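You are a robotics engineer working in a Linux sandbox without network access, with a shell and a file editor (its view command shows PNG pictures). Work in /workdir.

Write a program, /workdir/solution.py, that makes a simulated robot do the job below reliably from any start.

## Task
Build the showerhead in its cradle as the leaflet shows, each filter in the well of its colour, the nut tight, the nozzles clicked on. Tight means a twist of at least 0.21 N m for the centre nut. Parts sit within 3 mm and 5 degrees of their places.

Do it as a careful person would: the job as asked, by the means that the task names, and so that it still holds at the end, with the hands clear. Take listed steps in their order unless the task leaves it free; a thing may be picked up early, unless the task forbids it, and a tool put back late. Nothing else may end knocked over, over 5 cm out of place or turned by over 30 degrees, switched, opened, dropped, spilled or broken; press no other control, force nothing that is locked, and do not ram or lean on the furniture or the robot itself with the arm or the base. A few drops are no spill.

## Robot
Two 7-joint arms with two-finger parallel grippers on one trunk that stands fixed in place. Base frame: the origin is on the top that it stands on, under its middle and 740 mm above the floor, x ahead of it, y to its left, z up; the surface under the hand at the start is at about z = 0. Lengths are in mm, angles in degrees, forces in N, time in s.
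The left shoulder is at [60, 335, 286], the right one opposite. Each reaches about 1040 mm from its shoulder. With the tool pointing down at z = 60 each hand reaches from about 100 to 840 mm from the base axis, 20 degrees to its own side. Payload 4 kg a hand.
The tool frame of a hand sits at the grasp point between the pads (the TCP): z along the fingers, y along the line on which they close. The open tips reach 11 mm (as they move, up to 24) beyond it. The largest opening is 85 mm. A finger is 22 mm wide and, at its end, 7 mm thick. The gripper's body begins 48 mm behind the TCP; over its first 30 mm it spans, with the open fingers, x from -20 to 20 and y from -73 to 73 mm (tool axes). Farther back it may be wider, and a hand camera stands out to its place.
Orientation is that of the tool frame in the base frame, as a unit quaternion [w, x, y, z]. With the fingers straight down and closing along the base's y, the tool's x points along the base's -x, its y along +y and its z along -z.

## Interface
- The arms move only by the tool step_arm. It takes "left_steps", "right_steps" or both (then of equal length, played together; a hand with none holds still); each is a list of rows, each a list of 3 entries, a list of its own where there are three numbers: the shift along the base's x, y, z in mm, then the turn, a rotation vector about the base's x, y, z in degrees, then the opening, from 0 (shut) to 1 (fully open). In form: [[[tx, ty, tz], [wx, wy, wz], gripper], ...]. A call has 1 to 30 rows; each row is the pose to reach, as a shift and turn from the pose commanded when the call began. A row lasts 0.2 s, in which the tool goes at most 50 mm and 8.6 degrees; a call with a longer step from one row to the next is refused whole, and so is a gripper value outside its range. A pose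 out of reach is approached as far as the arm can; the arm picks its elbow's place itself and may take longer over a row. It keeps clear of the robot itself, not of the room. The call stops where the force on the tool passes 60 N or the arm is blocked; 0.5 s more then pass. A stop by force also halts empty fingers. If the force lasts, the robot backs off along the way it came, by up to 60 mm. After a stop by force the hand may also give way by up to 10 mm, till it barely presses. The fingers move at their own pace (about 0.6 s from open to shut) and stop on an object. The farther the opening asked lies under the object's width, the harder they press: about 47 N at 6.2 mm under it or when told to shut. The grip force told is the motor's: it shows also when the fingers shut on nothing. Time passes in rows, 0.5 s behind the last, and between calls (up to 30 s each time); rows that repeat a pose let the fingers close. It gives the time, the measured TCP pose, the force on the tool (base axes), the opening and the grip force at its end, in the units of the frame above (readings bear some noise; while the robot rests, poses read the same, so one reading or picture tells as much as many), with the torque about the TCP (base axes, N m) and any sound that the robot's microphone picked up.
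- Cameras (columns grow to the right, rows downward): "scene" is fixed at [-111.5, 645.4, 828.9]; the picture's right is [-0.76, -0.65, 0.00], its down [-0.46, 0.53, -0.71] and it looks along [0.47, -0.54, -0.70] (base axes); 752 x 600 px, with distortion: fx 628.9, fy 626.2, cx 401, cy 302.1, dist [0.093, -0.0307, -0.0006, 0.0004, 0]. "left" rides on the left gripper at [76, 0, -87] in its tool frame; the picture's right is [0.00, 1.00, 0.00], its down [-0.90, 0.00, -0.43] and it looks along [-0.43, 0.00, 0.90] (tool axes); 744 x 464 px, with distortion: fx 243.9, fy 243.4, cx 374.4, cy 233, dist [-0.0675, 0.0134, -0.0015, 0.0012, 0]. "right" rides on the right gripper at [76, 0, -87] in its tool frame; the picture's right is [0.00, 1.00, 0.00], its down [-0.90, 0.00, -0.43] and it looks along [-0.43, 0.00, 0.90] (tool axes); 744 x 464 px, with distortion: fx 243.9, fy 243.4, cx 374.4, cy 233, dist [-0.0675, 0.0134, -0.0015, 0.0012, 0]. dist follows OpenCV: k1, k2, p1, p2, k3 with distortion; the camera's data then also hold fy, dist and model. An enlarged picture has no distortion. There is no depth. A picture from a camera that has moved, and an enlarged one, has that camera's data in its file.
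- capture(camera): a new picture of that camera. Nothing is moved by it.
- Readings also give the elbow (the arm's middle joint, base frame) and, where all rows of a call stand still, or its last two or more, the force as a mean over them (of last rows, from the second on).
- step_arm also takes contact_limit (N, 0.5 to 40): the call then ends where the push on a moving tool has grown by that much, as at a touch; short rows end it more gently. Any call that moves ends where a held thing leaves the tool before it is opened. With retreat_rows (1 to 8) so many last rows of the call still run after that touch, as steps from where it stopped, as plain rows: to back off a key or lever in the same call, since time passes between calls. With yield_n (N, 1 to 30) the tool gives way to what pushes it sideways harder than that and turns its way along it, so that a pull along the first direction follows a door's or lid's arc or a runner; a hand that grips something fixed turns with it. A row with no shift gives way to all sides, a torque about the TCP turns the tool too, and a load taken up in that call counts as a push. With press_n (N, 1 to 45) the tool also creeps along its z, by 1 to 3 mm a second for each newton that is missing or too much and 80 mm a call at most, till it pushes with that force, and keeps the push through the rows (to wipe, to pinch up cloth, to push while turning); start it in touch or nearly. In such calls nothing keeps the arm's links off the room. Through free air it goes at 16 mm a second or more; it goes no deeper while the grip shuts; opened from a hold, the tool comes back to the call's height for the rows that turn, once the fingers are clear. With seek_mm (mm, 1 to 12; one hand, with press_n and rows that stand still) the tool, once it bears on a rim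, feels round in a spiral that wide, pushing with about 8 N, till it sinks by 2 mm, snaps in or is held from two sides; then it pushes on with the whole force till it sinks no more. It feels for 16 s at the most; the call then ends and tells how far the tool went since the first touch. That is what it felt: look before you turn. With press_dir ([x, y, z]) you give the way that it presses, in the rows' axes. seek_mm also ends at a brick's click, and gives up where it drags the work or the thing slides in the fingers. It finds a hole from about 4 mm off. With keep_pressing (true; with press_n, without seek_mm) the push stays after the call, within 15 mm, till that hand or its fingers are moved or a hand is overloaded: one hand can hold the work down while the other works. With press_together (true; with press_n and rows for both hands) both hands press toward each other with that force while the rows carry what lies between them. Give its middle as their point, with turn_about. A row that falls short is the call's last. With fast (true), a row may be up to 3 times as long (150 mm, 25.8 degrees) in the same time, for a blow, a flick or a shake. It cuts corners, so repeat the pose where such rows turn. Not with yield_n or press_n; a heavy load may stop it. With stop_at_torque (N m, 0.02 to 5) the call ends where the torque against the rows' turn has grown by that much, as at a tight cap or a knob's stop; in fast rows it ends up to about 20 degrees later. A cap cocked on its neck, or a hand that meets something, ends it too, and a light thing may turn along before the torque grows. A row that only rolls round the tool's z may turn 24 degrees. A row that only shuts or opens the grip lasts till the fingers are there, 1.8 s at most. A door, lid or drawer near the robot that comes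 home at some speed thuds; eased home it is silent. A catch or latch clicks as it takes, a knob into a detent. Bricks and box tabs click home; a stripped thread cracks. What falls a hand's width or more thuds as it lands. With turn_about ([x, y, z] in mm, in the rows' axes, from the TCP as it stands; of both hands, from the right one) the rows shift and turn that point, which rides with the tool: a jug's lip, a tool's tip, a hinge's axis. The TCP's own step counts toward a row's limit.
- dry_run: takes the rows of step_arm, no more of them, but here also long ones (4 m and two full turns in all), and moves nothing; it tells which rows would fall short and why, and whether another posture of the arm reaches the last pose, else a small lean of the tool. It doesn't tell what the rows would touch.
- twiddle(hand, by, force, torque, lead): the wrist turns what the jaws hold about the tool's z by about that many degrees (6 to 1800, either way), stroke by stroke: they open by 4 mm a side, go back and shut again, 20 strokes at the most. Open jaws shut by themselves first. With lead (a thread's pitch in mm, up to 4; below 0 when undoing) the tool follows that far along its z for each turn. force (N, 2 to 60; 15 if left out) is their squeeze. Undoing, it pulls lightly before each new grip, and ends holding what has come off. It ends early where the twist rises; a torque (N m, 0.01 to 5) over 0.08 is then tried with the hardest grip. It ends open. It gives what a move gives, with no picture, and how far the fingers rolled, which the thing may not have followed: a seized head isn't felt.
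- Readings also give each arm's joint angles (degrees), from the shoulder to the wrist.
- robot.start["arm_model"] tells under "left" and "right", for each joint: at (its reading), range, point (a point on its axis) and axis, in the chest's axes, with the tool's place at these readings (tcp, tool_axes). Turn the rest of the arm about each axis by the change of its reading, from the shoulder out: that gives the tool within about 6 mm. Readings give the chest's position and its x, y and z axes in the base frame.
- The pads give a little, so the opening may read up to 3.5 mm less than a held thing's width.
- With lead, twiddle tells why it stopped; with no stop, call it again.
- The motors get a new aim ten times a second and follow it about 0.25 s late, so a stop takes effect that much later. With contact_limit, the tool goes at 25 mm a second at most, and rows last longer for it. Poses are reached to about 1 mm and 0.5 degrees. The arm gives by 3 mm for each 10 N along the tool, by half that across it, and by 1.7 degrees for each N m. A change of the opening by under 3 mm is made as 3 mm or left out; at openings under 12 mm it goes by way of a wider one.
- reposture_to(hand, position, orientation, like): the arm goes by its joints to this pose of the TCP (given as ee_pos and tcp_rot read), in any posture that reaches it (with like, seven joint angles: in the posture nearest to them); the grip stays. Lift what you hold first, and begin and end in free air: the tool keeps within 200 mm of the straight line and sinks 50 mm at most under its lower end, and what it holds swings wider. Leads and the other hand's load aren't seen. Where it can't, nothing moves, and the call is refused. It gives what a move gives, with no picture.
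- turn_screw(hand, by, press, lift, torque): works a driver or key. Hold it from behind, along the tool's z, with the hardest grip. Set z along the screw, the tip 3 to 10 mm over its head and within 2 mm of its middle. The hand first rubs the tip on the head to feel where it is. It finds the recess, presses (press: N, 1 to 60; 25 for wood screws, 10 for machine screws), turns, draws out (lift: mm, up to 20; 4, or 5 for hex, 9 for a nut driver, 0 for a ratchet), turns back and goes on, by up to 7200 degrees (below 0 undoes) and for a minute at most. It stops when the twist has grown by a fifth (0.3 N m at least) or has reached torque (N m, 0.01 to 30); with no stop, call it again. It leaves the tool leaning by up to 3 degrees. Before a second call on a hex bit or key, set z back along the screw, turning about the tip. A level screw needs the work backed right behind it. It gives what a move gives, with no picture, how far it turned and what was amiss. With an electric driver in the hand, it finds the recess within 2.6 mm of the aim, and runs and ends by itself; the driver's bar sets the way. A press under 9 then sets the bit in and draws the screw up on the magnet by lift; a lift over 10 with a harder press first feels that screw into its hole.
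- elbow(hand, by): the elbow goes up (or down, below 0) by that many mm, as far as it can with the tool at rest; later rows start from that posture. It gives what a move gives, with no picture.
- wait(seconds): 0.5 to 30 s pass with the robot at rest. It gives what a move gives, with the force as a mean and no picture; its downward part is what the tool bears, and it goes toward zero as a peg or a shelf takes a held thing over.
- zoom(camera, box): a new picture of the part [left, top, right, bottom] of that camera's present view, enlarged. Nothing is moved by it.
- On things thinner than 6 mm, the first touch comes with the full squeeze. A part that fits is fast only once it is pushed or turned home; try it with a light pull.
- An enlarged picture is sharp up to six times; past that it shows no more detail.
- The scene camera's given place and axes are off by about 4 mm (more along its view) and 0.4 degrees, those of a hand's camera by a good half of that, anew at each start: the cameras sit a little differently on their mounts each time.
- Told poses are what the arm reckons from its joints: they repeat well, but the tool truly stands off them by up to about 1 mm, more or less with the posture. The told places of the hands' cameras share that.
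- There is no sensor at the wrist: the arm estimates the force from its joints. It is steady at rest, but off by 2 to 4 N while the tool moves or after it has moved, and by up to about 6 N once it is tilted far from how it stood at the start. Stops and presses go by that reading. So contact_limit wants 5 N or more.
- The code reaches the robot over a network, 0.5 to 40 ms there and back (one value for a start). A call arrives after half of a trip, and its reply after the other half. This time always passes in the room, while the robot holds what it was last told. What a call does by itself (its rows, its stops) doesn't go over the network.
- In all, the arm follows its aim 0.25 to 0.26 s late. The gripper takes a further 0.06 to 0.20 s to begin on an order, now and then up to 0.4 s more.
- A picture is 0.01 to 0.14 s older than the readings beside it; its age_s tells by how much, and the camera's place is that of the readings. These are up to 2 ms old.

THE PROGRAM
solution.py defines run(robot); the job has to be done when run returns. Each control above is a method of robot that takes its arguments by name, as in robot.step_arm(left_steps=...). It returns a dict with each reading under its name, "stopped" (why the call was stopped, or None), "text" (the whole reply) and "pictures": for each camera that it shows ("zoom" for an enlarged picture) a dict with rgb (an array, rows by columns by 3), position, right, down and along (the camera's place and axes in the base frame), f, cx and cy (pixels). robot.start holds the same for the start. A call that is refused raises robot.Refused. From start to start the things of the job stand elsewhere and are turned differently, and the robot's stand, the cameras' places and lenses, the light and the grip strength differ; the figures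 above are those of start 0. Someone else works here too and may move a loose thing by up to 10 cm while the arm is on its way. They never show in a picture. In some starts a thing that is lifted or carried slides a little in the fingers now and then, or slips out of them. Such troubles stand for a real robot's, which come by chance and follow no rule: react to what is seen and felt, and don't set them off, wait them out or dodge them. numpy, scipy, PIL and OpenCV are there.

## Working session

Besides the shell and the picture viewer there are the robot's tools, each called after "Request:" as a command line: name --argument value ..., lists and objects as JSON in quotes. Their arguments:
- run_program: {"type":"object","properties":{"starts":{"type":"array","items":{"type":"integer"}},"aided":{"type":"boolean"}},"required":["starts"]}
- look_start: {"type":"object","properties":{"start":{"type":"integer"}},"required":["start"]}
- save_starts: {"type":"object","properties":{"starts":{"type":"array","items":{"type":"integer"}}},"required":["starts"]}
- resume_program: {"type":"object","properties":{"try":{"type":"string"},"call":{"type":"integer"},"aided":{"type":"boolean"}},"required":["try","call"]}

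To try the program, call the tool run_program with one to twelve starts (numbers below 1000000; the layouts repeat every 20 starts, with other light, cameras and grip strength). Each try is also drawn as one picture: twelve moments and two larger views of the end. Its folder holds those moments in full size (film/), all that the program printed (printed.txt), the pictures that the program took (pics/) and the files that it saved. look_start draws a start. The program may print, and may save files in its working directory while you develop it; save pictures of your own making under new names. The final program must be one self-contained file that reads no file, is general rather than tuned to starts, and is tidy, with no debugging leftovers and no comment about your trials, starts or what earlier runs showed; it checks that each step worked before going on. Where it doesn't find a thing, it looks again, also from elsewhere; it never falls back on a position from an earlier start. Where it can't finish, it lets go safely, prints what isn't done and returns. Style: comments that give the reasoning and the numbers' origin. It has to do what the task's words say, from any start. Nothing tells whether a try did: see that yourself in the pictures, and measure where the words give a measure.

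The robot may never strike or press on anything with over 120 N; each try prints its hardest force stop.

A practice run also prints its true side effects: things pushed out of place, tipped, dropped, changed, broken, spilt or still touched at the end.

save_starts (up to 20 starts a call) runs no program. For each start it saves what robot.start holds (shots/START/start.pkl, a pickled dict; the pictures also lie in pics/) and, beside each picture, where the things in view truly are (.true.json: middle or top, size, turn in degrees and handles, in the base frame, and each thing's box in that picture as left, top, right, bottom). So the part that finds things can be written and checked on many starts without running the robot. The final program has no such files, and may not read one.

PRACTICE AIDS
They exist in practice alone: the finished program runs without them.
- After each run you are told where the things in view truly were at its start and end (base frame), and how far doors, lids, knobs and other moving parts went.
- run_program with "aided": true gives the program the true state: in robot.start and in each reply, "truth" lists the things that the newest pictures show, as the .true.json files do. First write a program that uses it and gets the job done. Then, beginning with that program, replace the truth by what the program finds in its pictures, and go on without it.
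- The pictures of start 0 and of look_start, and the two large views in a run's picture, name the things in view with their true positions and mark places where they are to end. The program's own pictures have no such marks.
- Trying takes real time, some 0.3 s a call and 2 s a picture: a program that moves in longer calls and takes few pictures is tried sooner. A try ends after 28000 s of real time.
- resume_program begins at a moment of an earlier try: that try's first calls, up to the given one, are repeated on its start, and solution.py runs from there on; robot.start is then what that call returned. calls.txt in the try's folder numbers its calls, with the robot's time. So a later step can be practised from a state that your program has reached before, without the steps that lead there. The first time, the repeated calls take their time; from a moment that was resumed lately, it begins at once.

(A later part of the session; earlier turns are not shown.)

```bash
cd /workdir/dev; cat src/5_arm.py src/6_room.py; cat drops.py
```

```text
# -------------------------------------------------------------------------------------- arms

FULL_OPENING = 85.0
TOOL_DOWN = np.diag([1.0, -1.0, -1.0])
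# A hand camera's right, down and along in the tool frame: it looks 25.5 degrees in toward the fingers.
CAMERA_AXES = turn(y=-25.48) @ turn(z=90)
SIDEWAYS_GIVE = 0.15  # mm for each newton across the tool (the robot's data)
WRIST_LENGTH = 310.0  # from the TCP back to the wrist's middle (arm model)
UPPER_ARM, FOREARM = 421.0, 314.0  # (arm model)
WRIST_RANGE = (252.0, 722.0)  # shoulder to wrist with the elbow bent by 2 to 145 degrees, less a margin
ROW_STEP, ROW_TURN = 40.0, 7.5  # safely under the 50 mm and 8.6 degrees that a row may have


def tool_axes(heading, lean=0.0):
    """Fingers down, the camera toward the heading; with a lean the hand tips toward its camera."""
    return turn(z=heading) @ turn(y=lean) @ TOOL_DOWN


def heading_of(tool):
    return bearing(tool.axes[:, 1]) + 90


class Arm:
    """One arm with its gripper and camera, moved by absolute poses."""

    def __init__(self, robot, side):
        self.robot, self.side, self.reply = robot, side, robot.start
        chest = Pose(robot.start["chest position"], np.transpose(robot.start["chest axes"]))
        model = robot.start["arm_model"][side]
        self.shoulder = chest.to_world(model["point"][1])
        # The arms are mirror images: their last joints count opposite ways round.
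        self.sense = np.sign(np.subtract(model["point"][6], model["tcp"]) @ model["axis"][6])
        self.aim = self.measured()  # the pose last commanded, which the rows of a call count from
        self.opening = FULL_OPENING
        self.mount = Pose(self.aim.to_local(robot.start["pictures"][side]["position"]), CAMERA_AXES)
        self.correction = Pose()  # from the camera's told pose to its true one
        self.calibrated = False
        self.part, self.grip = None, None  # what it holds, and that part's pose in the tool frame
        # High up in front of its own shoulder, the hand is out of the other's way and far from any wall.
        self.rest = Pose(self.shoulder * [1, 1.15, 0] + [195, 0, 330], tool_axes(0))

    def call(self, control, **arguments):
        """Works one of the robot's controls; a refusal is a setback like any other."""
        try:
            return getattr(self.robot, control)(**arguments)
        except self.robot.Refused as refusal:
            raise Setback(f"{control} was refused: {refusal}") from refusal

    def read(self, name):
        return self.reply[f"{self.side}_{name}"]

    def measured(self):
        w, x, y, z = self.read("tcp_rot")
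        return Pose(self.read("ee_pos"), Rotation.from_quat([x, y, z, w]).as_matrix())

    # Pictures

    def shot(self, picture):
        tool = told_camera(picture) @ self.mount.inverse()
        return Shot(picture, self.correction, tool, self.read("width"))

    def look(self):
        return self.shot(self.call("capture", camera=self.side)["pictures"][self.side])

    def zoom(self, point, radius):
        """An enlarged picture of the ball of that radius round the point."""
        view = self.shot(self.robot.start["pictures"][self.side])
        view.camera = self.measured() @ self.mount @ self.correction
        pixels = view.project(point + radius * unit(grid(*[(-1, 0, 1)] * 3)))
        half = np.minimum(max(1 / 6, *(np.ptp(pixels, axis=0) / view.size)), 1) * view.size / 2  # sharp to 6 times
        middle = np.clip((pixels.min(0) + pixels.max(0)) / 2, half, view.size - half)
        box = [int(round(value)) for value in (*(middle - half), *(middle + half))]
        return self.shot(self.call("zoom", camera=self.side, box=box)["pictures"]["zoom"])

    def calibrate(self):
        """Finds how the camera truly sits, from where it sees the open pads."""
        shot = self.shot(self.call("zoom", camera=self.side, box=self._pad_box())["pictures"]["zoom"])
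        fit = fit_pads(shot)
        self.calibrated = fit.quality > 0.6
        if self.calibrated:
            self.correction = shot.camera.inverse() @ shot.tool @ fit.pose.inverse() @ shot.camera

    def _pad_box(self):
        view = self.shot(self.robot.start["pictures"][self.side])
        pixels = view.project(view.tool.to_world(pad_edges(FULL_OPENING)[0]))
        corners = np.clip([pixels.min(0) - 30, pixels.max(0) + 30], 0, view.size)
        return [int(value) for value in corners.ravel()]

    # Paths

    def stretch(self, tool):
        """The way from the shoulder to the wrist."""
        return tool.to_world(-UP * WRIST_LENGTH) - self.shoulder

    def twist(self, tool):
        """The hand's heading against the way the arm points; the last joint is in its middle at 0."""
        return wrap(heading_of(tool) - bearing(self.stretch(tool)))

    def bend(self, tool):
        """How far the fingers point down from the forearm's line, with the elbow up. Near 0 the wrist flips over."""
        stretch, fingers = self.stretch(tool), tool.axes[:, 2]
        length = np.clip(norm(stretch), *WRIST_RANGE)
        at_wrist = np.arccos((length ** 2 + FOREARM ** 2 - UPPER_ARM ** 2) / (2 * length * FOREARM))
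        slope = np.arctan2(fingers[2], fingers @ unit(stretch * [1, 1, 0]))
        return np.degrees(np.arcsin(unit(stretch)[2]) - at_wrist - slope)

    def in_range(self, tool):
        return WRIST_RANGE[0] < norm(self.stretch(tool)) < WRIST_RANGE[1]

    def path(self, goals, step=ROW_STEP):
        """Poses one row apart through the goals.

        The hand tips the shortest way, which moves wrist and elbow least, and rolls about its fingers
        the way round that keeps its last joint in range.
        """
        poses, here = [], self.aim
        joints = self.read("joint angles")
        last_joint, turned_over = self.sense * joints[6], 180 * (abs(joints[4]) > 135)
        twist = last_joint + wrap(self.twist(here) + turned_over - last_joint)
        for goal in goals:
            if goal is not goals[-1] and norm(goal.at - here.at) < 0.1 and np.allclose(goal.axes, here.axes):
                continue
            tip = turn_vector(shortest_turn(here.axes[:, 2], goal.axes[:, 2]))
            swing = Pose(axes=goal.axes.T @ turn(*tip) @ here.axes).yaw
            new_twist = twist + swing + wrap(self.twist(goal) + turned_over - twist - swing)
            # The joint ends at 175 degrees; a swing of the elbow adds enough to that for a small correction.
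            small = abs(swing) < 5 and (abs(new_twist) < 215 or norm((goal.at - here.at)[:2]) < 50)
            if abs(new_twist) > max(185, abs(twist) - 5) and not small:
                swing, new_twist = (angle - 360 * np.sign(new_twist) for angle in (swing, new_twist))
            # Downward at 80 mm/s at most, a blow stays under 120 N although the stop at 60 N comes 0.25 s late.
            count = 1 + int(max(norm(goal.at - here.at) / step, (here.at - goal.at)[2] / 16,
                                np.hypot(swing, norm(tip)) / ROW_TURN))
            for share in np.arange(1, count + 1) / count:
                poses.append(Pose(here.at + share * (goal.at - here.at),
                                  turn(*share * tip) @ here.axes @ turn(z=-share * swing)))
            here, twist = goal, new_twist
        return poses

    def rows(self, poses):
        """The poses as rows of step_arm; the turn vectors grow on smoothly past half a turn."""
        rows, last = [], np.zeros(3)
        for pose in poses:
            vector = turn_vector(pose.axes @ self.aim.axes.T)
            last = min((vector + 360 * k * unit(vector) for k in (-1, 0, 1)), key=lambda v: norm(v - last))
            rows.append([(pose.at - self.aim.at).tolist(), last.tolist(), self.opening / FULL_OPENING])
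        return rows

    def reaches(self, poses):
        thinned = poses[::-(len(poses) // 30 + 1)][::-1]  # a dry run takes 30 rows, but long ones
        with contextlib.suppress(Setback):
            return "fall short" not in self.call("dry_run", **{f"{self.side}_steps": self.rows(thinned)})["text"]
        return False

    # Motion

    def play(self, poses, pushing=False, **options):
        """One call of step_arm. Returns why it was stopped, if it was."""
        self.reply = self.call("step_arm", **{f"{self.side}_steps": self.rows(poses)}, **options)
        self.aim = poses[-1]
        # A stop or a row out of reach leaves the command where the hand is; a mere push on the hand does not.
        pushing = pushing or norm(self.read("wrist_force")) > 9
        if self.reply["stopped"] or not (pushing or self.is_at(self.aim, 3, 1.5)):
            self.aim = self.measured()
        return self.reply["stopped"]

    def is_at(self, pose, distance, angle):
        now = self.measured()
        return norm(now.at - pose.at) < distance and norm(turn_vector(now.axes @ pose.axes.T)) < angle

    def follow(self, poses):
        """Moves through free air; anything that stops the hand or keeps it short is a setback."""
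        for piece in np.array_split(poses, (len(poses) + 21) // 22):  # 22 rows turn by less than half a turn
            stopped = self.play(piece)
            if stopped or not self.is_at(piece[-1], 8, 4):
                raise Setback(stopped or f"the {self.side} arm fell short")
            # Readings scatter round the commanded pose, so leaning toward them takes out any drift.
            now = self.measured()
            drift = turn(*(0.25 * turn_vector(now.axes @ self.aim.axes.T)))
            self.aim = Pose(self.aim.at + 0.25 * (now.at - self.aim.at), drift @ self.aim.axes)

    def raise_elbow(self):
        """The elbow lags behind a sideways move and swings out as the hand leans, where a wall may be."""
        sideways = unit(np.cross(self.stretch(self.aim), UP))
        if abs((self.read("elbow") - self.shoulder) @ sideways) > 100:
            with contextlib.suppress(Setback):
                self.reply = self.call("elbow", hand=self.side, by=200)

    def journey(self, poses):
        """Follows a long path in pieces so short that the elbow cannot stray far within one."""
        way, length = [self.aim, *poses], 3 if any(pose.tilt < 170 for pose in poses) else 7
        for piece in np.array_split(poses, (len(poses) + length - 1) // length):
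            self.raise_elbow()
            try:
                self.follow(piece)
            except Setback:
                if not self.reply["stopped"]:  # where the arm gets no farther, the way it came is the sure way out
                    apart = [self.measured().inverse() @ pose for pose in way]
                    reached = np.argmin([norm(each.at) + 3 * norm(turn_vector(each.axes)) for each in apart])
                    self.follow(self.path([way[reached]]) + way[:reached][::-1])
                raise
        self.raise_elbow()

    def is_wound_up(self):
        """Leaning the hand can leave the shoulder or the wrist half a turn round, near the ends of their joints."""
        joints = np.abs(self.read("joint angles"))
        return joints[0] > 150 or joints[4] > 100

    def reposture(self):
        """Takes the plain posture for the present pose: upper arm upright, only the elbow and the wrist bent."""
        x, y, z, w = Rotation.from_matrix(self.aim.axes).as_quat()
        with contextlib.suppress(Setback):
            self.reply = self.call("reposture_to", hand=self.side, position=self.aim.at.tolist(),
                                   orientation=[w, x, y, z], like=[0, 0, 0, 125, 0, 50, 0])
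        self.aim = self.measured()

    def move(self, *goals, step=ROW_STEP):
        self.follow(self.path(goals, step))

    def touch(self, goal, force, step=3.0):
        """Moves toward the goal until the push has grown by the force. Tells whether it has."""
        start, way = self.aim.at, unit(goal.at - self.aim.at)
        stopped = self.play(self.path([goal], max(step, norm(goal.at - start) / 28)), contact_limit=force)
        if stopped and "row's line" in self.reply["text"]:  # the command stays on the line, as far as the hand got
            self.aim = Pose(start + way * ((self.aim.at - start) @ way), goal.axes)
        return bool(stopped)

    def press(self, goal, force, wring=0.0):
        """Pushes straight down until the hand is at the goal, the push is that hard, or a snap is heard.

        The arm gives sideways too, by up to a third of what it gives along the push, and that would
        cock a part. So it goes in short steps and steers back onto the goal's line after each.
        With each step it turns to and fro by the wring, so that friction cannot hold the part on a chamfer.
        """
        unloaded, last = np.array(self.read("wrist_force")), self.measured()
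        for sense in (1, -1) * 20:
            now, push = self.measured(), self.read("wrist_force") - unloaded
            if push[2] > force or now.at[2] < goal.at[2]:
                break
            step = 2.5 + 0.7 * (last.at[2] - now.at[2]) * (5 < push[2] < 25)  # longer while the part slides along
            aside = 0.8 * (goal.at - now.at + SIDEWAYS_GIVE * push) * [1, 1, 0]
            pose = Pose(self.aim.at + aside - UP * step, turn(z=sense * wring) @ goal.axes)
            if self.play([*self.path([pose]), pose, pose][:3], pushing=True) or self.reply.get("heard"):
                break
            last = now
        self.play([Pose(self.measured().at, self.aim.axes)] * 2)

    def twist_on(self, torque):
        """Turns what is between the fingers a few degrees, up to that torque, and lets go. Returns what it bore.

        The reading wanders by 0.2 N m as the joints move, but hardly as the fingers open: that drop is the measure.
        """
        def felt(pose):
            self.play([pose] * 3, pushing=True)
            return self.read("torque")[2]

        opening = self.opening
        self.set_opening(0)
        unloaded = loaded = felt(self.aim)
        for _ in range(10):
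            if loaded - unloaded < torque:
                loaded = felt(self.aim @ Pose(axes=turn(z=0.7)))
        self.set_opening(opening)
        return loaded - felt(self.aim)

    def set_opening(self, opening):
        self.opening = float(opening)
        self.play([self.aim, self.aim])

    def close_on(self, kind, width):
        """Grips a part that is so wide, or less once the pads have turned it. Tells whether it is between them."""
        if kind.soft:
            self.feel_for(min(width, kind.shape.height))
        else:
            self.set_opening(0)
        least = min(kind.width, kind.shape.height)
        return self.read("grasp_force") > 0.85 and least - 3.5 < self.read("width") < width + 3.5

    def feel_for(self, width):
        """The rubber goes oval from about 1.5 N on, and an opening is only good to a millimetre, so it is tried out."""
        opening = width - 0.6
        for _ in range(14):
            if self.opening < opening + 4:  # the gripper makes no change under 3 mm
                self.set_opening(opening + 5)
            self.set_opening(opening)
            if 0.85 < self.read("grasp_force") < 2.2:
                break
            opening += 0.4 if self.read("grasp_force") > 1 else -0.4

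    def holds(self):
        """Whether the fingers are still stopped by the part."""
        if self.part is None:
            return False
        return self.read("grasp_force") > 0.35 if self.part.kind.soft else self.read("width") > 10

# ----------------------------------------------------------------------------- what is where

def block(low, high, step):
    """Points that fill a box."""
    return grid(*[np.linspace(a, b, int(np.ceil((b - a) / step)) + 1) for a, b in zip(low, high)])


def column(foot, radius, low, high, step=15):
    """Points on the wall of an upright cylinder."""
    return np.array([foot + polar(radius, angle, z) for angle in range(0, 360, 10) for z in range(low, high + 1, step)])


def hand_boxes(opening):
    """The hand as rounded boxes in the tool frame: their middles, half sizes and radii. The pads come first."""
    half, tip = opening / 2, tip_reach(opening)
    one_side = [((-11, half, tip - 20), (11, half + 7, TIP_REACH)), ((-11, half, tip - 40), (11, half + 14, tip - 20)),
                ((-20, 0.7 * half, tip - 60), (20, min(half + 36, 73), tip - 40)), ((-20, 0, -95), (20, 73, tip - 60))]
    boxes = [(np.array(corners) * [1, side, 1], 0) for corners in one_side for side in (1, -1)]
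    boxes += [(((0, 0, -330), (0, 0, -105)), 47),  # palm and wrist
              (((-68, -28, -115), (0, 28, -75)), 0),  # the gripper's cable box
              (((0, -45, -175), (102, 45, -75)), 0)]  # camera
    corners = np.array([corners for corners, _ in boxes], float)
    return corners.mean(1), np.ptp(corners, axis=1) / 2, np.array([radius for _, radius in boxes])


# The cradle in the body's frame: a tray with 12 mm walls, the handle between its pegs, and the post's shaft.
CRADLE_LOW, CRADLE_HIGH, CRADLE_FLOOR, CRADLE_TOP = np.array([-68.0, -68.0]), np.array([218.0, 68.0]), 12.0, 27.0
CRADLE = block((*CRADLE_LOW, CRADLE_TOP), (*CRADLE_HIGH, CRADLE_TOP), 4)
CRADLE = CRADLE[((CRADLE[:, :2] < CRADLE_LOW + 12.5) | (CRADLE[:, :2] > CRADLE_HIGH - 12.5)).any(1)]
CRADLE = np.concatenate([CRADLE, CRADLE - 15 * UP, block((55, -13, 26), (204, 13, 38), 5),
                         block((145, -23, 36), (155, 23, 36), 4), column(np.zeros(3), 6, 18, 72, 4)])


class Room:
    """The parts found so far, the body in its cradle, and the ground that the hands may be over."""
    CELL = 5.0

    def __init__(self, shoulders):
        self.parts, self.body = [], None
        self.cells = block((-250, -900, 0), (1000, 900, 0), self.CELL).reshape(251, 361, 3)
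        feet = [shoulder * [1, 1, 0] for shoulder in shoulders]
        # The robot's own ground is known: two arm bases, wider at the shoulders, and the mast between them.
        beyond = (abs(self.cells[..., 1]) - abs(feet[0][1])).clip(0)
        self.free = np.hypot(self.cells[..., 0] - feet[0][0], beyond) < 200
        self.robot = np.concatenate([*(column(foot, 49, 0, 700) for foot in feet),
                                     *(column(foot, 72, 220, 340) for foot in feet),
                                     column(np.zeros(3), 52, 0, 90), block((-110, -28, 85), (77, 28, 107), 8)])
        self.blocked, self.tall = ~self.free, np.zeros((0, 3))
        self.on_table = list(feet)  # all between these spots is table, for it has no bays

    def in_cradle(self, points, margin=0.0):
        if self.body is None:
            return np.zeros(np.shape(points)[:-1], bool)
        local = self.body.to_local(points)[..., :2]
        return ((local > CRADLE_LOW - margin) & (local < CRADLE_HIGH + margin)).all(-1)

    def stands(self, part):
        """Whether the part stands upright on the table."""
        return part.pose.tilt < 3 and part.pose.at[2] < 2.5

    def is_free(self, point):
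        index = np.round((point - self.cells[0, 0])[:2] / self.CELL).astype(int)
        return (index >= 0).all() and (index < self.blocked.shape).all() and not self.blocked[tuple(index)]

    def loose(self, kind=None):
        return [part for part in self.parts if kind in (None, part.kind) and not part.seated]

    def faces(self):
        """The middles of the wide faces that a small part may come to rest on: the bowl's top layer, loose discs."""
        discs = [(part.seated, part.pose.to_world(UP * part.kind.ledge)) for part in self.parts if part.kind.ledge]
        layers = [self.body.to_world(UP * (BOWL_FLOOR + WELL_DEPTH))] if self.body else []
        layers += [face for seated, face in discs if seated]
        return sorted(layers, key=lambda face: face[2])[-1:] + [face for seated, face in discs if not seated]

    def lacking(self):
        return [kind for kind in KINDS if sum(part.kind is kind for part in self.parts) < kind.count]

    def add(self, part):
        """Notes a part; one more than the kit holds means that an earlier one has been moved."""
        if part.kind not in self.lacking():
            if not self.loose(part.kind):
                return
            self.parts.remove(min(self.loose(part.kind), key=lambda old: norm(old.middle - part.middle)))
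        self.parts.append(part)
        self.on_table.append(part.middle)
        self.free |= norm((self.cells - part.middle)[..., :2]) < part.kind.shape.radius + 10

    def has_space_for(self, part):
        """A fit that cuts into the table, the cradle's floor or another thing is a false one."""
        shape = part.kind.shape
        floor = CRADLE_FLOOR if self.in_cradle(part.middle, -12) else 0
        known = any(old.kind.shape is shape and norm(old.middle - part.middle) < 8 for old in self.parts)
        return (not known and part.pose.to_world(shape.points)[:, 2].min() > floor - 4
                and shape.distances(part.pose.to_local(self.obstacles(tall=False))).min() > -4)

    def forget(self, part):
        if part in self.parts:
            self.parts.remove(part)

    def carve(self, view):
        """Ground where no picture has shown bare table may hold something tall: the leaflet, a box, a wall."""
        self.free |= view.sees_table(self.cells) | view.sees_table(self.cells + 25 * UP)
        self.free |= self.in_cradle(self.cells, 15)
        square = np.ones((3, 3), np.uint8)
        unseen = cv2.morphologyEx(np.uint8(~self.free), cv2.MORPH_OPEN, square)
        _, labels, stats, _ = cv2.connectedComponentsWithStats(unseen)
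        areas = stats[labels, cv2.CC_STAT_AREA] * self.CELL ** 2
        self.blocked = (labels > 0) & (areas > 3000)  # more than a small part and its shadow cover
        outline = self.cells[self.blocked & (cv2.erode(np.uint8(self.blocked), square) == 0)]
        self.tall = np.concatenate([outline[level % 2::2] + UP * (5 + 20 * level) for level in range(24)])

    def solids(self, near, without=None):
        """The (shape, pose) pairs that may hide something near that point."""
        pairs = [(part.kind.shape, part.pose) for part in self.parts if part is not without]
        pairs += [(BODY, self.body)] if self.body else []
        return [(shape, pose) for shape, pose in pairs if norm((pose.at - near)[:2]) < shape.radius + 70]

    def obstacles(self, without=None, tall=True):
        """Points on all that a hand must not meet."""
        points = [self.robot, self.tall] if tall else [self.robot]
        points += [part.pose.to_world(part.kind.shape.points[::2]) for part in self.parts if part is not without]
        if self.body:
            points += [self.body.to_world(BODY.points), self.body.to_world(CRADLE)]
        return np.concatenate(points)


def clearance(obstacles, tool, opening, shape=None, grip=None):
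    """How far the hand, with a shape held at that grip, stays from the obstacle points and the table; 20 at most."""
    middles, halves, radii = hand_boxes(opening)
    centres, extents = tool.to_world(middles), halves @ abs(tool.axes.T) + radii[:, None]
    gap = min(20.0, (centres - extents)[2:, 2].min())  # the pads are meant to come close to the table
    low, high = (centres - extents).min(0) - [40, 40, 50], (centres + extents).max(0) + 40
    local = tool.to_local(obstacles[((obstacles > low) & (obstacles < high)).all(1)])
    beyond = abs(local[:, None] - middles) - halves
    gap = (norm(beyond.clip(0)) + beyond.max(-1).clip(None, 0) - radii).min(initial=gap)
    if shape:
        gap = shape.distances(grip.to_local(local)).min(initial=gap)
    return gap


# ======== test harness: lets go of parts in mid-carry, to exercise the recovery
MAXSET=22; MAXT=2600; DROP={'rng':None,'in':False,'done':set(),'p':0.28}
_ins=Builder.insert
def _i(self,seat):
    if DROP['rng'] is None: DROP['rng']=np.random.default_rng(int(self.robot.start['pictures']['left']['rgb'].sum()))
    DROP['in']=id(seat) not in DROP['done'] and DROP['rng'].random()<DROP['p']*(0.6 if seat.kind is NOZZLES else 1); DROP['done'].add(id(seat))
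    try: return _ins(self,seat)
    finally: DROP['in']=False
Builder.insert=_i
_j=Arm.journey
def _jj(self,poses):
    if not(DROP['in'] and self.part): return _j(self,poses)
    k=int(DROP['rng'].integers(1,len(poses)+1)); self.follow(poses[:k]); old=self.opening
    log('INJECT',self.part.kind.name,'row',k,'of',len(poses),(self.aim@self.grip).at.round(0))
    self.opening=self.part.kind.width+8; self.play((list(poses[k:k+1]) or [self.aim])*3); self.set_opening(old)
    raise Setback('injected drop')
Arm.journey=_jj
```

```bash
cd /workdir/dev; cat src/7_handling.py
```

```text
# ----------------------------------------------------------------- searching, taking and carrying

LOOK_BACK = 45.0  # how far the hand stands off a part for a close look: the tips then clear the tallest part
PAD_CORNER = 9.5  # a slanting pad's rounded corner dips by this much times the sine
ANY_HOLD = 60.0  # the cost of a pinch that only serves to move a part elsewhere


@dataclass(eq=False)
class Pinch:
    """Ways to hold a part that differ only by a turn about one axis."""
    cost: float
    tips: list  # poses: the finger tips' place with the tool's axes


@dataclass
class Option:
    """A way to do something: the hand travels to the first pose and must then reach the others."""
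    cost: float
    arm: Arm
    poses: list
    opening: float
    pinch: Pinch = None


def pinches(kind, pose):
    """The ways to hold a part that lies so, the best first. After any but the straight one it is set down once more."""
    shape, upside_down = kind.shape, bool(pose.tilt > 125)
    level = turn(z=bearing(pose.axes[:, 2]) * (pose.tilt > 3))
    own = level @ turn(y=pose.tilt * (pose.tilt > 3))

    def all_round(at, axes, tips):
        return [Pose(at, axes @ turn(z=angle)) @ tips for angle in range(0, 360, 15)]

    # Taken at 45 degrees one way and set down at 45 the other, a part makes a quarter turn.
    leans = (45, -45) if upside_down and not kind.two_ended else (0, 15, -15, 25, -25, 35, -35, 45, -45)
    ends = [Pose(), shape.turned_over(Pose())]
    ends = ends if kind.two_ended else [ends[upside_down]]
    for lean, end in itertools.product(leans, ends):
        height = max(kind.tips, kind.ledge + 1.5 + PAD_CORNER * abs(np.sin(np.radians(lean))))
        tips = end @ Pose(UP * height, tool_axes(0, lean))
        yield Pinch(20 + 0.3 * abs(lean) if lean else 0, all_round(pose.at, own, tips))
    if kind.ledge:
        return
    # To get a small part out of a corner, a hold by its upper end will do, or any about its middle.
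    leans, middle = (0, 15, -15, 30, -30, 45, -45), pose.to_world(shape.middle)
    for aside, lean in itertools.product((0, 6, -6, 10, -10), leans):  # the pads reach 11 mm to each side
        cost, tips = ANY_HOLD + aside ** 2 / 5, Pose(axes=tool_axes(0, lean)) @ Pose([aside, 0, 5])
        yield Pinch(cost, all_round(middle, level, tips))
        for end in ends:
            yield Pinch(cost, all_round(pose.at, own, end @ Pose(UP * (shape.height - 1)) @ tips))


def width_across(kind, pose, tool):
    """How wide the part is between the fingers: a disc at its hub, anything else at its widest."""
    return kind.width if kind.ledge else float(np.ptp(pose.to_world(kind.shape.points) @ tool.axes[:, 1]))


class Handler:
    """Finds loose parts, takes them, carries them and sets them down."""

    def __init__(self, robot):
        self.robot = robot
        self.arms = [Arm(robot, side) for side in ("left", "right")]
        self.arm = self.arms[0]  # the one at work; the other one rests
        self.room = Room([arm.shoulder for arm in self.arms])
        self.mishaps = []  # options that were cut short
        self.lost_at = None  # where a part was when it was last missed

    # Getting about

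    def route(self, arm, poses, opening, margin=12):
        """Rows to the first pose: up, across and down, as low as is clear, so that a part that slips falls little."""
        load = (arm.part.kind.shape, arm.grip) if arm.part else ()
        obstacles, start, goal = self.room.obstacles(arm.part), arm.aim, poses[0]

        def raised(tool, height):
            return tool.shifted(UP * max(0, height - tool.at[2]))

        def gap(*tools):
            return min(clearance(obstacles, tool, opening, *load) for tool in tools)

        def is_clear(tool):
            """By the margin, unless the end that it is over is tighter, or a tall thing stands that near an end."""
            ends = [end for end in (start, goal) if norm((tool.at - end.at)[:2]) < (15 if short else 0.5)]
            return gap(tool) >= min(margin, aloft - 1.5, *(gap(end) - 1.5 for end in ends))

        short = bool(norm((goal.at - start.at)[:2]) < 15 and gap(start) > 3)
        aloft = gap(*(raised(end, 200) for end in (start, goal)))
        # Whatever hangs lowest passes over the tallest loose part (35 mm), wherever that may have been moved.
        hangs = [end.at[2] - (end @ arm.grip).to_world(load[0].points)[:, 2].min() for end in (start, goal) if load]
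        levels = np.arange(max([TIP_REACH, *hangs]) + 46, 345, 30)
        heights = [(0, 0)] * short + [(levels[0], level) for level in levels[1:4] if load and start.at[2] < levels[0]]
        heights = sorted(heights + [(level, level) for level in levels], key=sum)
        refusals = 0
        for detour, (leaving, arriving) in itertools.product((None, 0, 120), heights):
            first, last = raised(start, leaving), raised(goal, arriving)
            goals = [first, last, goal]
            if detour is not None:  # the hand turns only from halfway on, which lies that much farther from the trunk
                halfway = (first.at + last.at) / 2
                goals.insert(1, Pose(halfway + detour * unit((halfway - arm.shoulder) * [1, 1, 0]), first.axes))
            rows = arm.path(goals)
            if all(map(is_clear, arm.path(goals, 20))):
                if arm.reaches(rows + poses[1:]):
                    return rows
                refusals += 1
                if refusals > 8:
                    break
        return None

    def travel(self, arm, goal):
        rows = self.route(arm, [goal], arm.opening) or self.route(arm, [goal], arm.opening, 3)
        if rows is None:
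            raise Setback(f"no clear way for the {arm.side} hand")
        arm.journey(rows)

    def take_turn(self, arm):
        """Sends the other arm to its rest."""
        for other in self.arms:
            if other is not arm and not other.is_at(other.rest, 20, 10):
                self.travel(other, other.rest)
        self.arm = arm

    def unwind(self, arm):
        """Straightens a wound-up arm where there is room for the hand to swing out by 200 mm."""
        def space(tool):
            return norm(self.room.tall - tool.at).min()

        if arm.is_wound_up():
            # Low and near the shoulder the wrist is bent little, so it is turned over with little swing.
            tool = max((Pose(arm.shoulder * [1, 1, 0] + polar(270, heading, 200), tool_axes(heading))
                        for heading in span(60, 20)), key=space)
            if space(tool) > 260:
                with contextlib.suppress(Setback):
                    self.travel(arm, tool)
                    arm.reposture()

    @contextlib.contextmanager
    def noting_mishaps(self, option):
        """After a setback, another way of doing the same thing is preferred."""
        try:
            yield
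        except Setback:
            if option.arm.part is None or option.arm.holds():  # a slip is not the way's fault
                self.mishaps.append(option)
            raise

    def begin_best(self, options, what):
        """Travels to the first pose of the cheapest option that the arm can carry out."""
        for option, mishap in itertools.product(options, self.mishaps):
            apart = option.poses[-1].inverse() @ mishap.poses[-1]
            if option.arm is mishap.arm and norm(apart.at) < 30 and norm(turn_vector(apart.axes)) < 35:
                option.cost += 25
        for _ in range(min(len(options), 20)):
            option = min(options, key=lambda each: each.cost)
            self.take_turn(option.arm)
            rows = self.route(option.arm, option.poses, option.opening)
            if rows is not None:
                option.arm.opening = option.opening
                with self.noting_mishaps(option):
                    option.arm.journey(rows)
                return option
            for other in options:  # its likes will probably fail too
                other.cost += 8 * (other.arm is option.arm and other.pinch is option.pinch)
            option.cost = np.inf
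        raise Setback(f"no hand can get to {what}")

    # Searching

    def survey(self):
        """Looks over the table from where the hands start and from in front of the trunk, where nothing can stand."""
        for arm in self.arms:
            self.look_over(arm)
        for arm in sorted(self.arms, key=lambda each: abs(each.aim.at[1])):
            arm.journey(arm.path([Pose([*arm.aim.at[:2], 335], arm.aim.axes), arm.rest]))
        for arm in self.arms:
            for tool in (Pose(arm.rest.at * [1, 0.35, 1], arm.rest.axes), arm.rest):
                arm.journey(arm.path([tool]))
                self.look_over(arm)
        self.search(lambda: self.room.body and not self.room.lacking())

    def look_over(self, arm, thorough=False):
        """One wide picture: forgets parts that are gone, names the blobs that are new, and notes the free ground."""
        if not arm.calibrated and arm.opening == FULL_OPENING:
            arm.calibrate()
        room, view = self.room, Overview(arm.look())
        for part in room.loose():
            bare = view.sees_table(part.middle + grid(span(4, 4), span(4, 4), [0])).all()
            near = view.shot.shows(part.middle) and norm((part.middle - view.foot)[:2]) < 0.8 * view.reach
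            # Chrome can pass for bare table, and a lost part may have rolled into another one's place.
            if (bare or thorough and near) and self.look_closely(arm, part) is None:
                room.forget(part)
        for face in room.faces() if thorough else ():
            if norm((view.foot - face)[:2]) < 170:
                self.go_over(arm, face)
        for radius, height in ((50, 20), (12, 12)):
            for spot in sorted(view.blobs(radius, height, room.loose()), key=lambda each: bool(room.in_cradle(each))):
                shapes = {kind.shape for kind in room.lacking()} | (set() if room.body else {BODY})
                shapes = [shape for shape in shapes if (shape.radius > 20) == (radius > 20)]
                around = view.sees_table(np.array([spot + polar(2 * radius + 12, way) for way in range(0, 360, 15)]))
                # Table all round tells a part from its drawing on the leaflet.
                likely = thorough if room.in_cradle(spot) else around.mean() > (0.1 if thorough else 0.25)
                known = [part for part in room.parts if not (part.seated and part.kind.ledge)]
                if shapes and likely and not view.falls_on(spot, known):
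                    self.identify(arm, spot, shapes, thorough)
        room.carve(view)

    def go_over(self, arm, face):
        """In the bowl or on a disc a fallen part makes no blob, so the whole face is gone over, 28 mm at a time."""
        room = self.room
        for spot in face + sorted(grid(span(28, 28), span(28, 28), [10]), key=norm):
            shapes = [kind.shape for kind in room.lacking() if not kind.ledge]
            if shapes:
                self.identify(arm, spot, set(shapes), True)

    def identify(self, arm, spot, shapes, thorough):
        """Enlarges a spot and notes what lies there: standing, or if need be lying, or at any tilt."""
        room = self.room
        shot, others = arm.zoom(spot, max(shape.radius for shape in shapes) + 25), room.solids(spot)
        on_disc = any(norm((spot - face)[:2]) < 55 for face in room.faces())
        raised = room.in_cradle(spot, 10) or on_disc  # it may then lie at any height up to the spigots' tops
        trials = [((0, 180), [0]), ((90,), [0])] if not room.in_cradle(spot) else []
        if thorough:
            trials.append((range(0, 181, 18), np.arange(0, 73, 18) if raised else [0]))
        for tilts, floors in trials:
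            fits = {shape: recognise(shot, shape, {kind.colour for kind in KINDS if kind.shape is shape} - {None},
                                     spot, (0,) if shape is BODY else tilts, floors, others)
                    for shape in shapes if shape.radius < 20 or 0 in tilts}
            for shape, fit in sorted(fits.items(), key=lambda entry: -entry[1].quality):
                # Few edges can meet the picture's by chance; of a large shape's many, some are always too faint.
                if fit.quality < (0.7 if shape.radius < 20 else 0.55):
                    continue
                if shape is BODY:
                    room.body = self.along_handle(arm, fit.pose)
                    return True
                colour = part_colour(shot, shape, fit.pose, others)
                for kind in KINDS:
                    end_over = kind.two_ended and fit.pose.tilt > 90
                    part = Part(kind, shape.turned_over(fit.pose) if end_over else fit.pose)
                    if kind.shape is shape and kind.colour in (None, colour) and room.has_space_for(part):
                        room.add(part)
                        return True
        return False

    def along_handle(self, arm, bowl):
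        """The wells give the bowl's turn to a quarter; the cradle's long walls tell which quarter."""
        walls = grid(np.arange(75, 200, 5), [-68, -56, -13, 13, 56, 68], [CRADLE_TOP])
        shot, poses = arm.look(), [bowl @ Pose(axes=turn(z=angle)) for angle in range(0, 360, 90)]
        scores = []
        for pose in poses:
            points, tangents = pose.to_world(walls), np.tile(pose.axes[:, 0], (len(walls), 1))
            scores.append(edge_scores(shot, points, tangents, np.zeros((1, 3)), 1.5)[0] * shot.shows(points).mean())
        best, second = np.sort(scores)[::-1][:2]
        return poses[int(np.argmax(scores))] if best > max(0.35, 1.8 * second) else None

    def view_options(self, spot, height):
        """Poses from which a hand's camera looks down on a spot."""
        options, obstacles = [], self.room.obstacles()
        for arm, heading in itertools.product(self.arms, range(0, 360, 45)):
            tool = Pose([*(spot - polar(40, heading))[:2], height], tool_axes(heading))
            if arm.in_range(tool) and self.room.is_free(tool.at) and clearance(obstacles, tool, FULL_OPENING) > 15:
                options.append(Option(self.effort(arm, tool), arm, [tool], FULL_OPENING))
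        return options

    def search(self, found, everywhere=True):
        """Looks from ever more places, nearest to where a part was lost first, until found() holds."""
        centre = self.lost_at if self.lost_at is not None else np.array([300.0, 0, 0])
        stations = sorted(grid([150, 370, 590], span(500, 250), [0]), key=lambda spot: norm(spot - centre))
        near = [(centre, 190, True), (centre + [-60, 40, 0], 250, True)] if self.lost_at is not None else []
        # A thorough look may take one thing for another, so it is made everywhere only after plain ones have failed.
        far = [(spot, 280, thorough) for thorough in (False, True) for spot in stations if everywhere]
        for spot, height, thorough in near + far:
            if found():
                break
            try:
                arm = self.begin_best(self.view_options(spot, height), "a place to look from").arm
            except Setback:
                continue
            self.look_over(arm)
            if not found() and height < 280:
                under = np.array([*centre[:2], min(centre[2], 70 if self.room.in_cradle(centre) else 12)])
                self.identify(arm, under, {kind.shape for kind in self.room.lacking()}, True)
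            if not found() and thorough:
                self.look_over(arm, True)

    def lose(self, part, why):
        self.lost_at = part.middle
        self.room.forget(part)
        return Setback(f"the {part.kind.name} {why}")

    # Taking

    def effort(self, arm, tool):
        """A cost for changing hands, turning, a joint near its end, a straight wrist, and crowding the other arm."""
        twist, stretch = abs(arm.twist(tool)), arm.stretch(tool)
        across = max(-np.sign(arm.shoulder[1]) * y - 0.6 * x for x, y, _ in (tool.at, arm.shoulder + stretch))
        return (3 * (arm is not self.arm) + (abs(arm.twist(tool) - arm.twist(arm.aim)) + twist) / 90
                + max(0, abs(norm(stretch) - np.mean(WRIST_RANGE)) - 140) / 15
                + (tool.tilt < 170) * max(0, 25 - arm.bend(tool))
                + max(0, twist - 140) / 4 + max(0, across) / 10)

    def grasp_options(self, part, pose, limit=np.inf):
        """Ways to take the part where it has that pose, by pinches that cost less than the limit."""
        obstacles, options = self.room.obstacles(part), []
        beside = obstacles[norm(obstacles - pose.at) < 120]
        floor = pose.to_world(part.kind.shape.points)[:, 2].min()
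        for pinch in pinches(part.kind, pose):
            if pinch.cost >= min([limit, *(option.cost + 28 for option in options)]):
                break
            for tips in pinch.tips:
                poses = [tips @ Pose(-UP * (TIP_REACH + back)) for back in (LOOK_BACK, 0)]
                arms = [arm for arm in self.arms if tips.tilt > 125 and all(map(arm.in_range, poses))]
                if not arms:
                    continue
                # Nothing else may come between the closing fingers: by a spigot they would lift the whole showerhead.
                width = width_across(part.kind, pose, tips)
                closed = min(clearance(beside, poses[1], each) for each in {round(width), part.kind.width})
                askew = min(abs(width - size) for size in (part.kind.width, part.kind.shape.height))
                for play in (18, 7):
                    opening = width + play
                    if closed < -2 or tips.at[2] - abs(tips.axes[2, :2]) @ [PAD_CORNER, opening / 2 + 7] < floor:
                        continue
                    gap = min(closed, *(clearance(obstacles, tool, opening) for tool in poses))
                    tightness = 3 * max(0, 10 - gap) + 20 * max(0, 1.5 - gap) + (18 - play) / 2
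                    cost = pinch.cost + tightness + 3 * askew + (180 - tips.tilt) / 10
                    options += [Option(cost + self.effort(arm, poses[1]), arm, poses, opening, pinch)
                                for arm in arms if gap > -6]
                    if gap > 10:
                        break
        return options

    def find(self, kind):
        """The loose parts of that kind, the one to take first at the front."""
        self.search(lambda: kind not in self.room.lacking(), everywhere=not self.room.loose(kind))
        if not self.room.loose(kind):
            raise Stuck(f"the {kind.name} is nowhere to be seen")
        # One that has fallen into the cradle is in the way, so it comes first.
        return sorted(self.room.loose(kind), key=lambda part: (
            part.setbacks // 6, not self.room.in_cradle(part.middle), norm(part.middle - self.arm.aim.at)))

    def look_closely(self, arm, part):
        """A loose part's exact pose, or None if it is not about where it was last seen."""
        kind, shape = part.kind, part.kind.shape
        shot, others = arm.zoom(part.middle, shape.radius + 16), self.room.solids(part.middle, part)
        standing = self.room.stands(part)
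        shifts = grid(span(7, 1), span(7, 1), [0] if standing else span(4, 2))
        guesses = [part.pose] if kind.two_ended or kind.ledge else [part.pose, shape.turned_over(part.pose)]
        if kind.two_ended and part.pose.tilt > 45:  # as long as it is wide, from above it may seem to lie either way
            guesses.append(part.pose.turned(turn(z=90), part.middle))
        fit = best_of(fit_shape(shot, shape, [guess], shifts, LEVEL if standing else ANYHOW, others)
                      for guess in guesses)
        if fit.quality > 0.5 and kind.colour in (None, part_colour(shot, shape, fit.pose, others)):
            return fit.pose
        return None

    def take(self, part):
        """Picks up a loose part; self.arm then holds it."""
        kind, standing = part.kind, self.room.stands(part)
        part.setbacks += 1
        try:
            option = self.begin_best(self.grasp_options(part, part.pose), "it")
        except Setback as setback:  # perhaps it was misjudged from afar
            raise self.lose(part, f"was not reached ({setback})") from setback
        arm = option.arm
        pose = self.look_closely(arm, part)
        if pose is None:
            raise self.lose(part, "is no longer where it was")
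        shift = pose.to_world(kind.shape.middle) - part.middle
        swing = shortest_turn(part.pose.axes[:, 2], pose.axes[:, 2])
        part.pose = pose
        if norm(turn_vector(swing)) > 12:
            raise Setback(f"the {kind.name} lies otherwise than it seemed")
        grasp = option.poses[1].shifted(shift)
        grasp = grasp.shifted(-UP * pose.at[2]) if standing else grasp.turned(swing, part.middle)
        with self.noting_mishaps(option):
            arm.move(grasp @ Pose(-UP * 28), step=15)
            if arm.touch(grasp, 10, 5) and not arm.is_at(grasp, 2.5, 3):
                raise Setback(f"a finger met something beside the {kind.name}")
            if not arm.close_on(kind, width_across(kind, pose, grasp)):
                arm.set_opening(option.opening)
                raise self.lose(part, "was not between the fingers")
        arm.part, arm.grip = part, grasp.inverse() @ part.pose
        arm.move(arm.aim.shifted(-grasp.axes[:, 2] * 12), step=6)

    def measure_grip(self):
        """Finds how the part sits between the fingers now. It can only slide and swing in the pads' plane."""
        arm = self.arm
        part, shape = arm.part, arm.part.kind.shape
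        part.pose = arm.measured() @ arm.grip
        if arm.holds():
            shot, fits = arm.zoom(part.middle, shape.radius + 14), []
            for reach, swings in ((3, [0]), (12, span(40, 5))):
                for flattened in (1, 0.975, 0.95, 0.925) if part.kind.soft else (1,):
                    held = shot.tool @ Pose(axes=np.diag([1, flattened, 1])) @ arm.grip
                    guesses = [held.turned(turn(*swing * shot.tool.axes[:, 1]), part.middle) for swing in swings]
                    fits.append(fit_shape(shot, shape, guesses, grid(span(reach, 1), [0], span(reach - 3, 1.5)),
                                          [9, 0.3, 3, 0.3, 5, 30], axes=shot.tool.axes))
                if best_of(fits).quality > 0.62:
                    break
            if best_of(fits).quality > 0.4:
                part.pose = Pose(best_of(fits).pose.at, Rotation.from_matrix(best_of(fits).pose.axes).as_matrix())
                arm.grip = shot.tool.inverse() @ part.pose
                return
            raise Setback(f"the {part.kind.name} sits oddly in the fingers")
        arm.part = None
        raise self.lose(part, "has slipped out of the fingers")

    # Setting down

    def free_spots(self, radius):
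        """Spots on the table with room round them for a part and the fingers, where a hand can come straight down."""
        room = self.room
        corners = room.body.to_world(grid(*zip(CRADLE_LOW, CRADLE_HIGH), [0]))
        table = cv2.convexHull(np.float32([*room.on_table, *corners])[:, :2].copy())
        low, tall = (cKDTree(points[:, :2]) for points in (room.obstacles(self.arm.part), np.r_[room.robot, room.tall]))
        spots = [spot for spot in room.cells[::4, ::4].reshape(-1, 3)
                 if room.is_free(spot) and cv2.pointPolygonTest(table, (spot[0], spot[1]), True) > 10
                 and 260 < min(norm((spot - arm.shoulder)[:2]) for arm in self.arms) < 600]
        # The open fingers need 55 mm round them, the gripper's body 110.
        spots.sort(key=lambda spot: norm(spot - self.arm.aim.at) + 10 * max(
            0, max(radius + 25, 55) - low.query(spot[:2])[0], 110 - tall.query(spot[:2])[0]))
        chosen = []
        for spot in spots:
            if all(norm(spot - other) > 50 for other in chosen):
                chosen.append(spot)
        return chosen[:4]

    def set_down(self):
        """Stands the held part on the table, or lays it on its side if the hand cannot lean far enough for that."""
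        arm = self.arm
        part, shape, obstacles = arm.part, arm.part.kind.shape, self.room.obstacles(arm.part)

        def resting(spot, heading, lean):
            """The tool's pose in which the part, or else a finger tip, just meets the table."""
            tool = Pose(axes=tool_axes(heading, lean))
            held = tool @ arm.grip
            lowest = min(held.to_world(shape.points)[:, 2].min(), tool.to_world(UP * TIP_REACH)[2])
            return tool.shifted(spot - [*held.to_world(shape.middle)[:2], lowest])

        def leans():
            """The leans that leave the part on an end or on its side, the nearest to upright first; then none."""
            axis = arm.grip.axes[:, 2]
            upright = wrap(np.degrees(np.arctan2(-axis[0], -axis[2])), 180 if part.kind.two_ended else 360)
            quarters = [upright - 90 * np.sign(upright) * count for count in range(3)]
            return [lean for lean in quarters if abs(lean) < 52 and abs(axis[1]) < 0.2] + [0.0]

        options, spots = [], self.free_spots(shape.radius)
        for lean in leans():
            for (rank, spot), heading in itertools.product(enumerate(spots), range(0, 360, 20)):
                poses = [resting(spot + UP * height, heading, lean) for height in (12, 0)]
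                gap = clearance(obstacles, poses[1], part.kind.width + 14, shape, arm.grip)
                if gap > 3 and all(map(arm.in_range, poses)):
                    cost, left = rank + max(0, 12 - gap) + self.effort(arm, poses[1]), poses[1] @ arm.grip
                    if 45 < left.tilt < 135:  # it must point a way from which a hand can stand it up
                        cost += min([100, *(option.cost for option in self.grasp_options(part, left, ANY_HOLD))])
                    options.append(Option(cost, arm, poses, arm.opening))
            if options:
                break
        goal = self.begin_best(options, "a free spot on the table").poses[1]
        spot = (goal @ arm.grip).to_world(shape.middle) * [1, 1, 0]
        with contextlib.suppress(Setback):  # a part that cannot be made out is set down by feel
            self.measure_grip()
        if arm.part:
            lean += np.clip(min((each - lean for each in leans()[:-1]), key=abs, default=0), -12, 12)
            beyond = 0 if part.kind.soft else 6  # the seal would slide in its light grip before the table is felt
            self.lower_and_let_go(resting(spot - beyond * UP, heading_of(goal), lean))

    def lower_and_let_go(self, goal):
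        """Lets go of the held part at the goal, or sooner where it meets something."""
        arm, part = self.arm, self.arm.part
        arm.touch(goal, 7)
        part.pose = arm.measured() @ arm.grip
        part.pose = part.pose.shifted(-UP * part.pose.to_world(part.kind.shape.points)[:, 2].min())
        self.let_go(14)

    def let_go(self, play):
        """Opens by that much and backs off for a look."""
        arm = self.arm
        arm.set_opening(arm.read("width") + play)
        arm.part = None
        arm.move(arm.aim @ Pose(-UP * LOOK_BACK), step=12)
```

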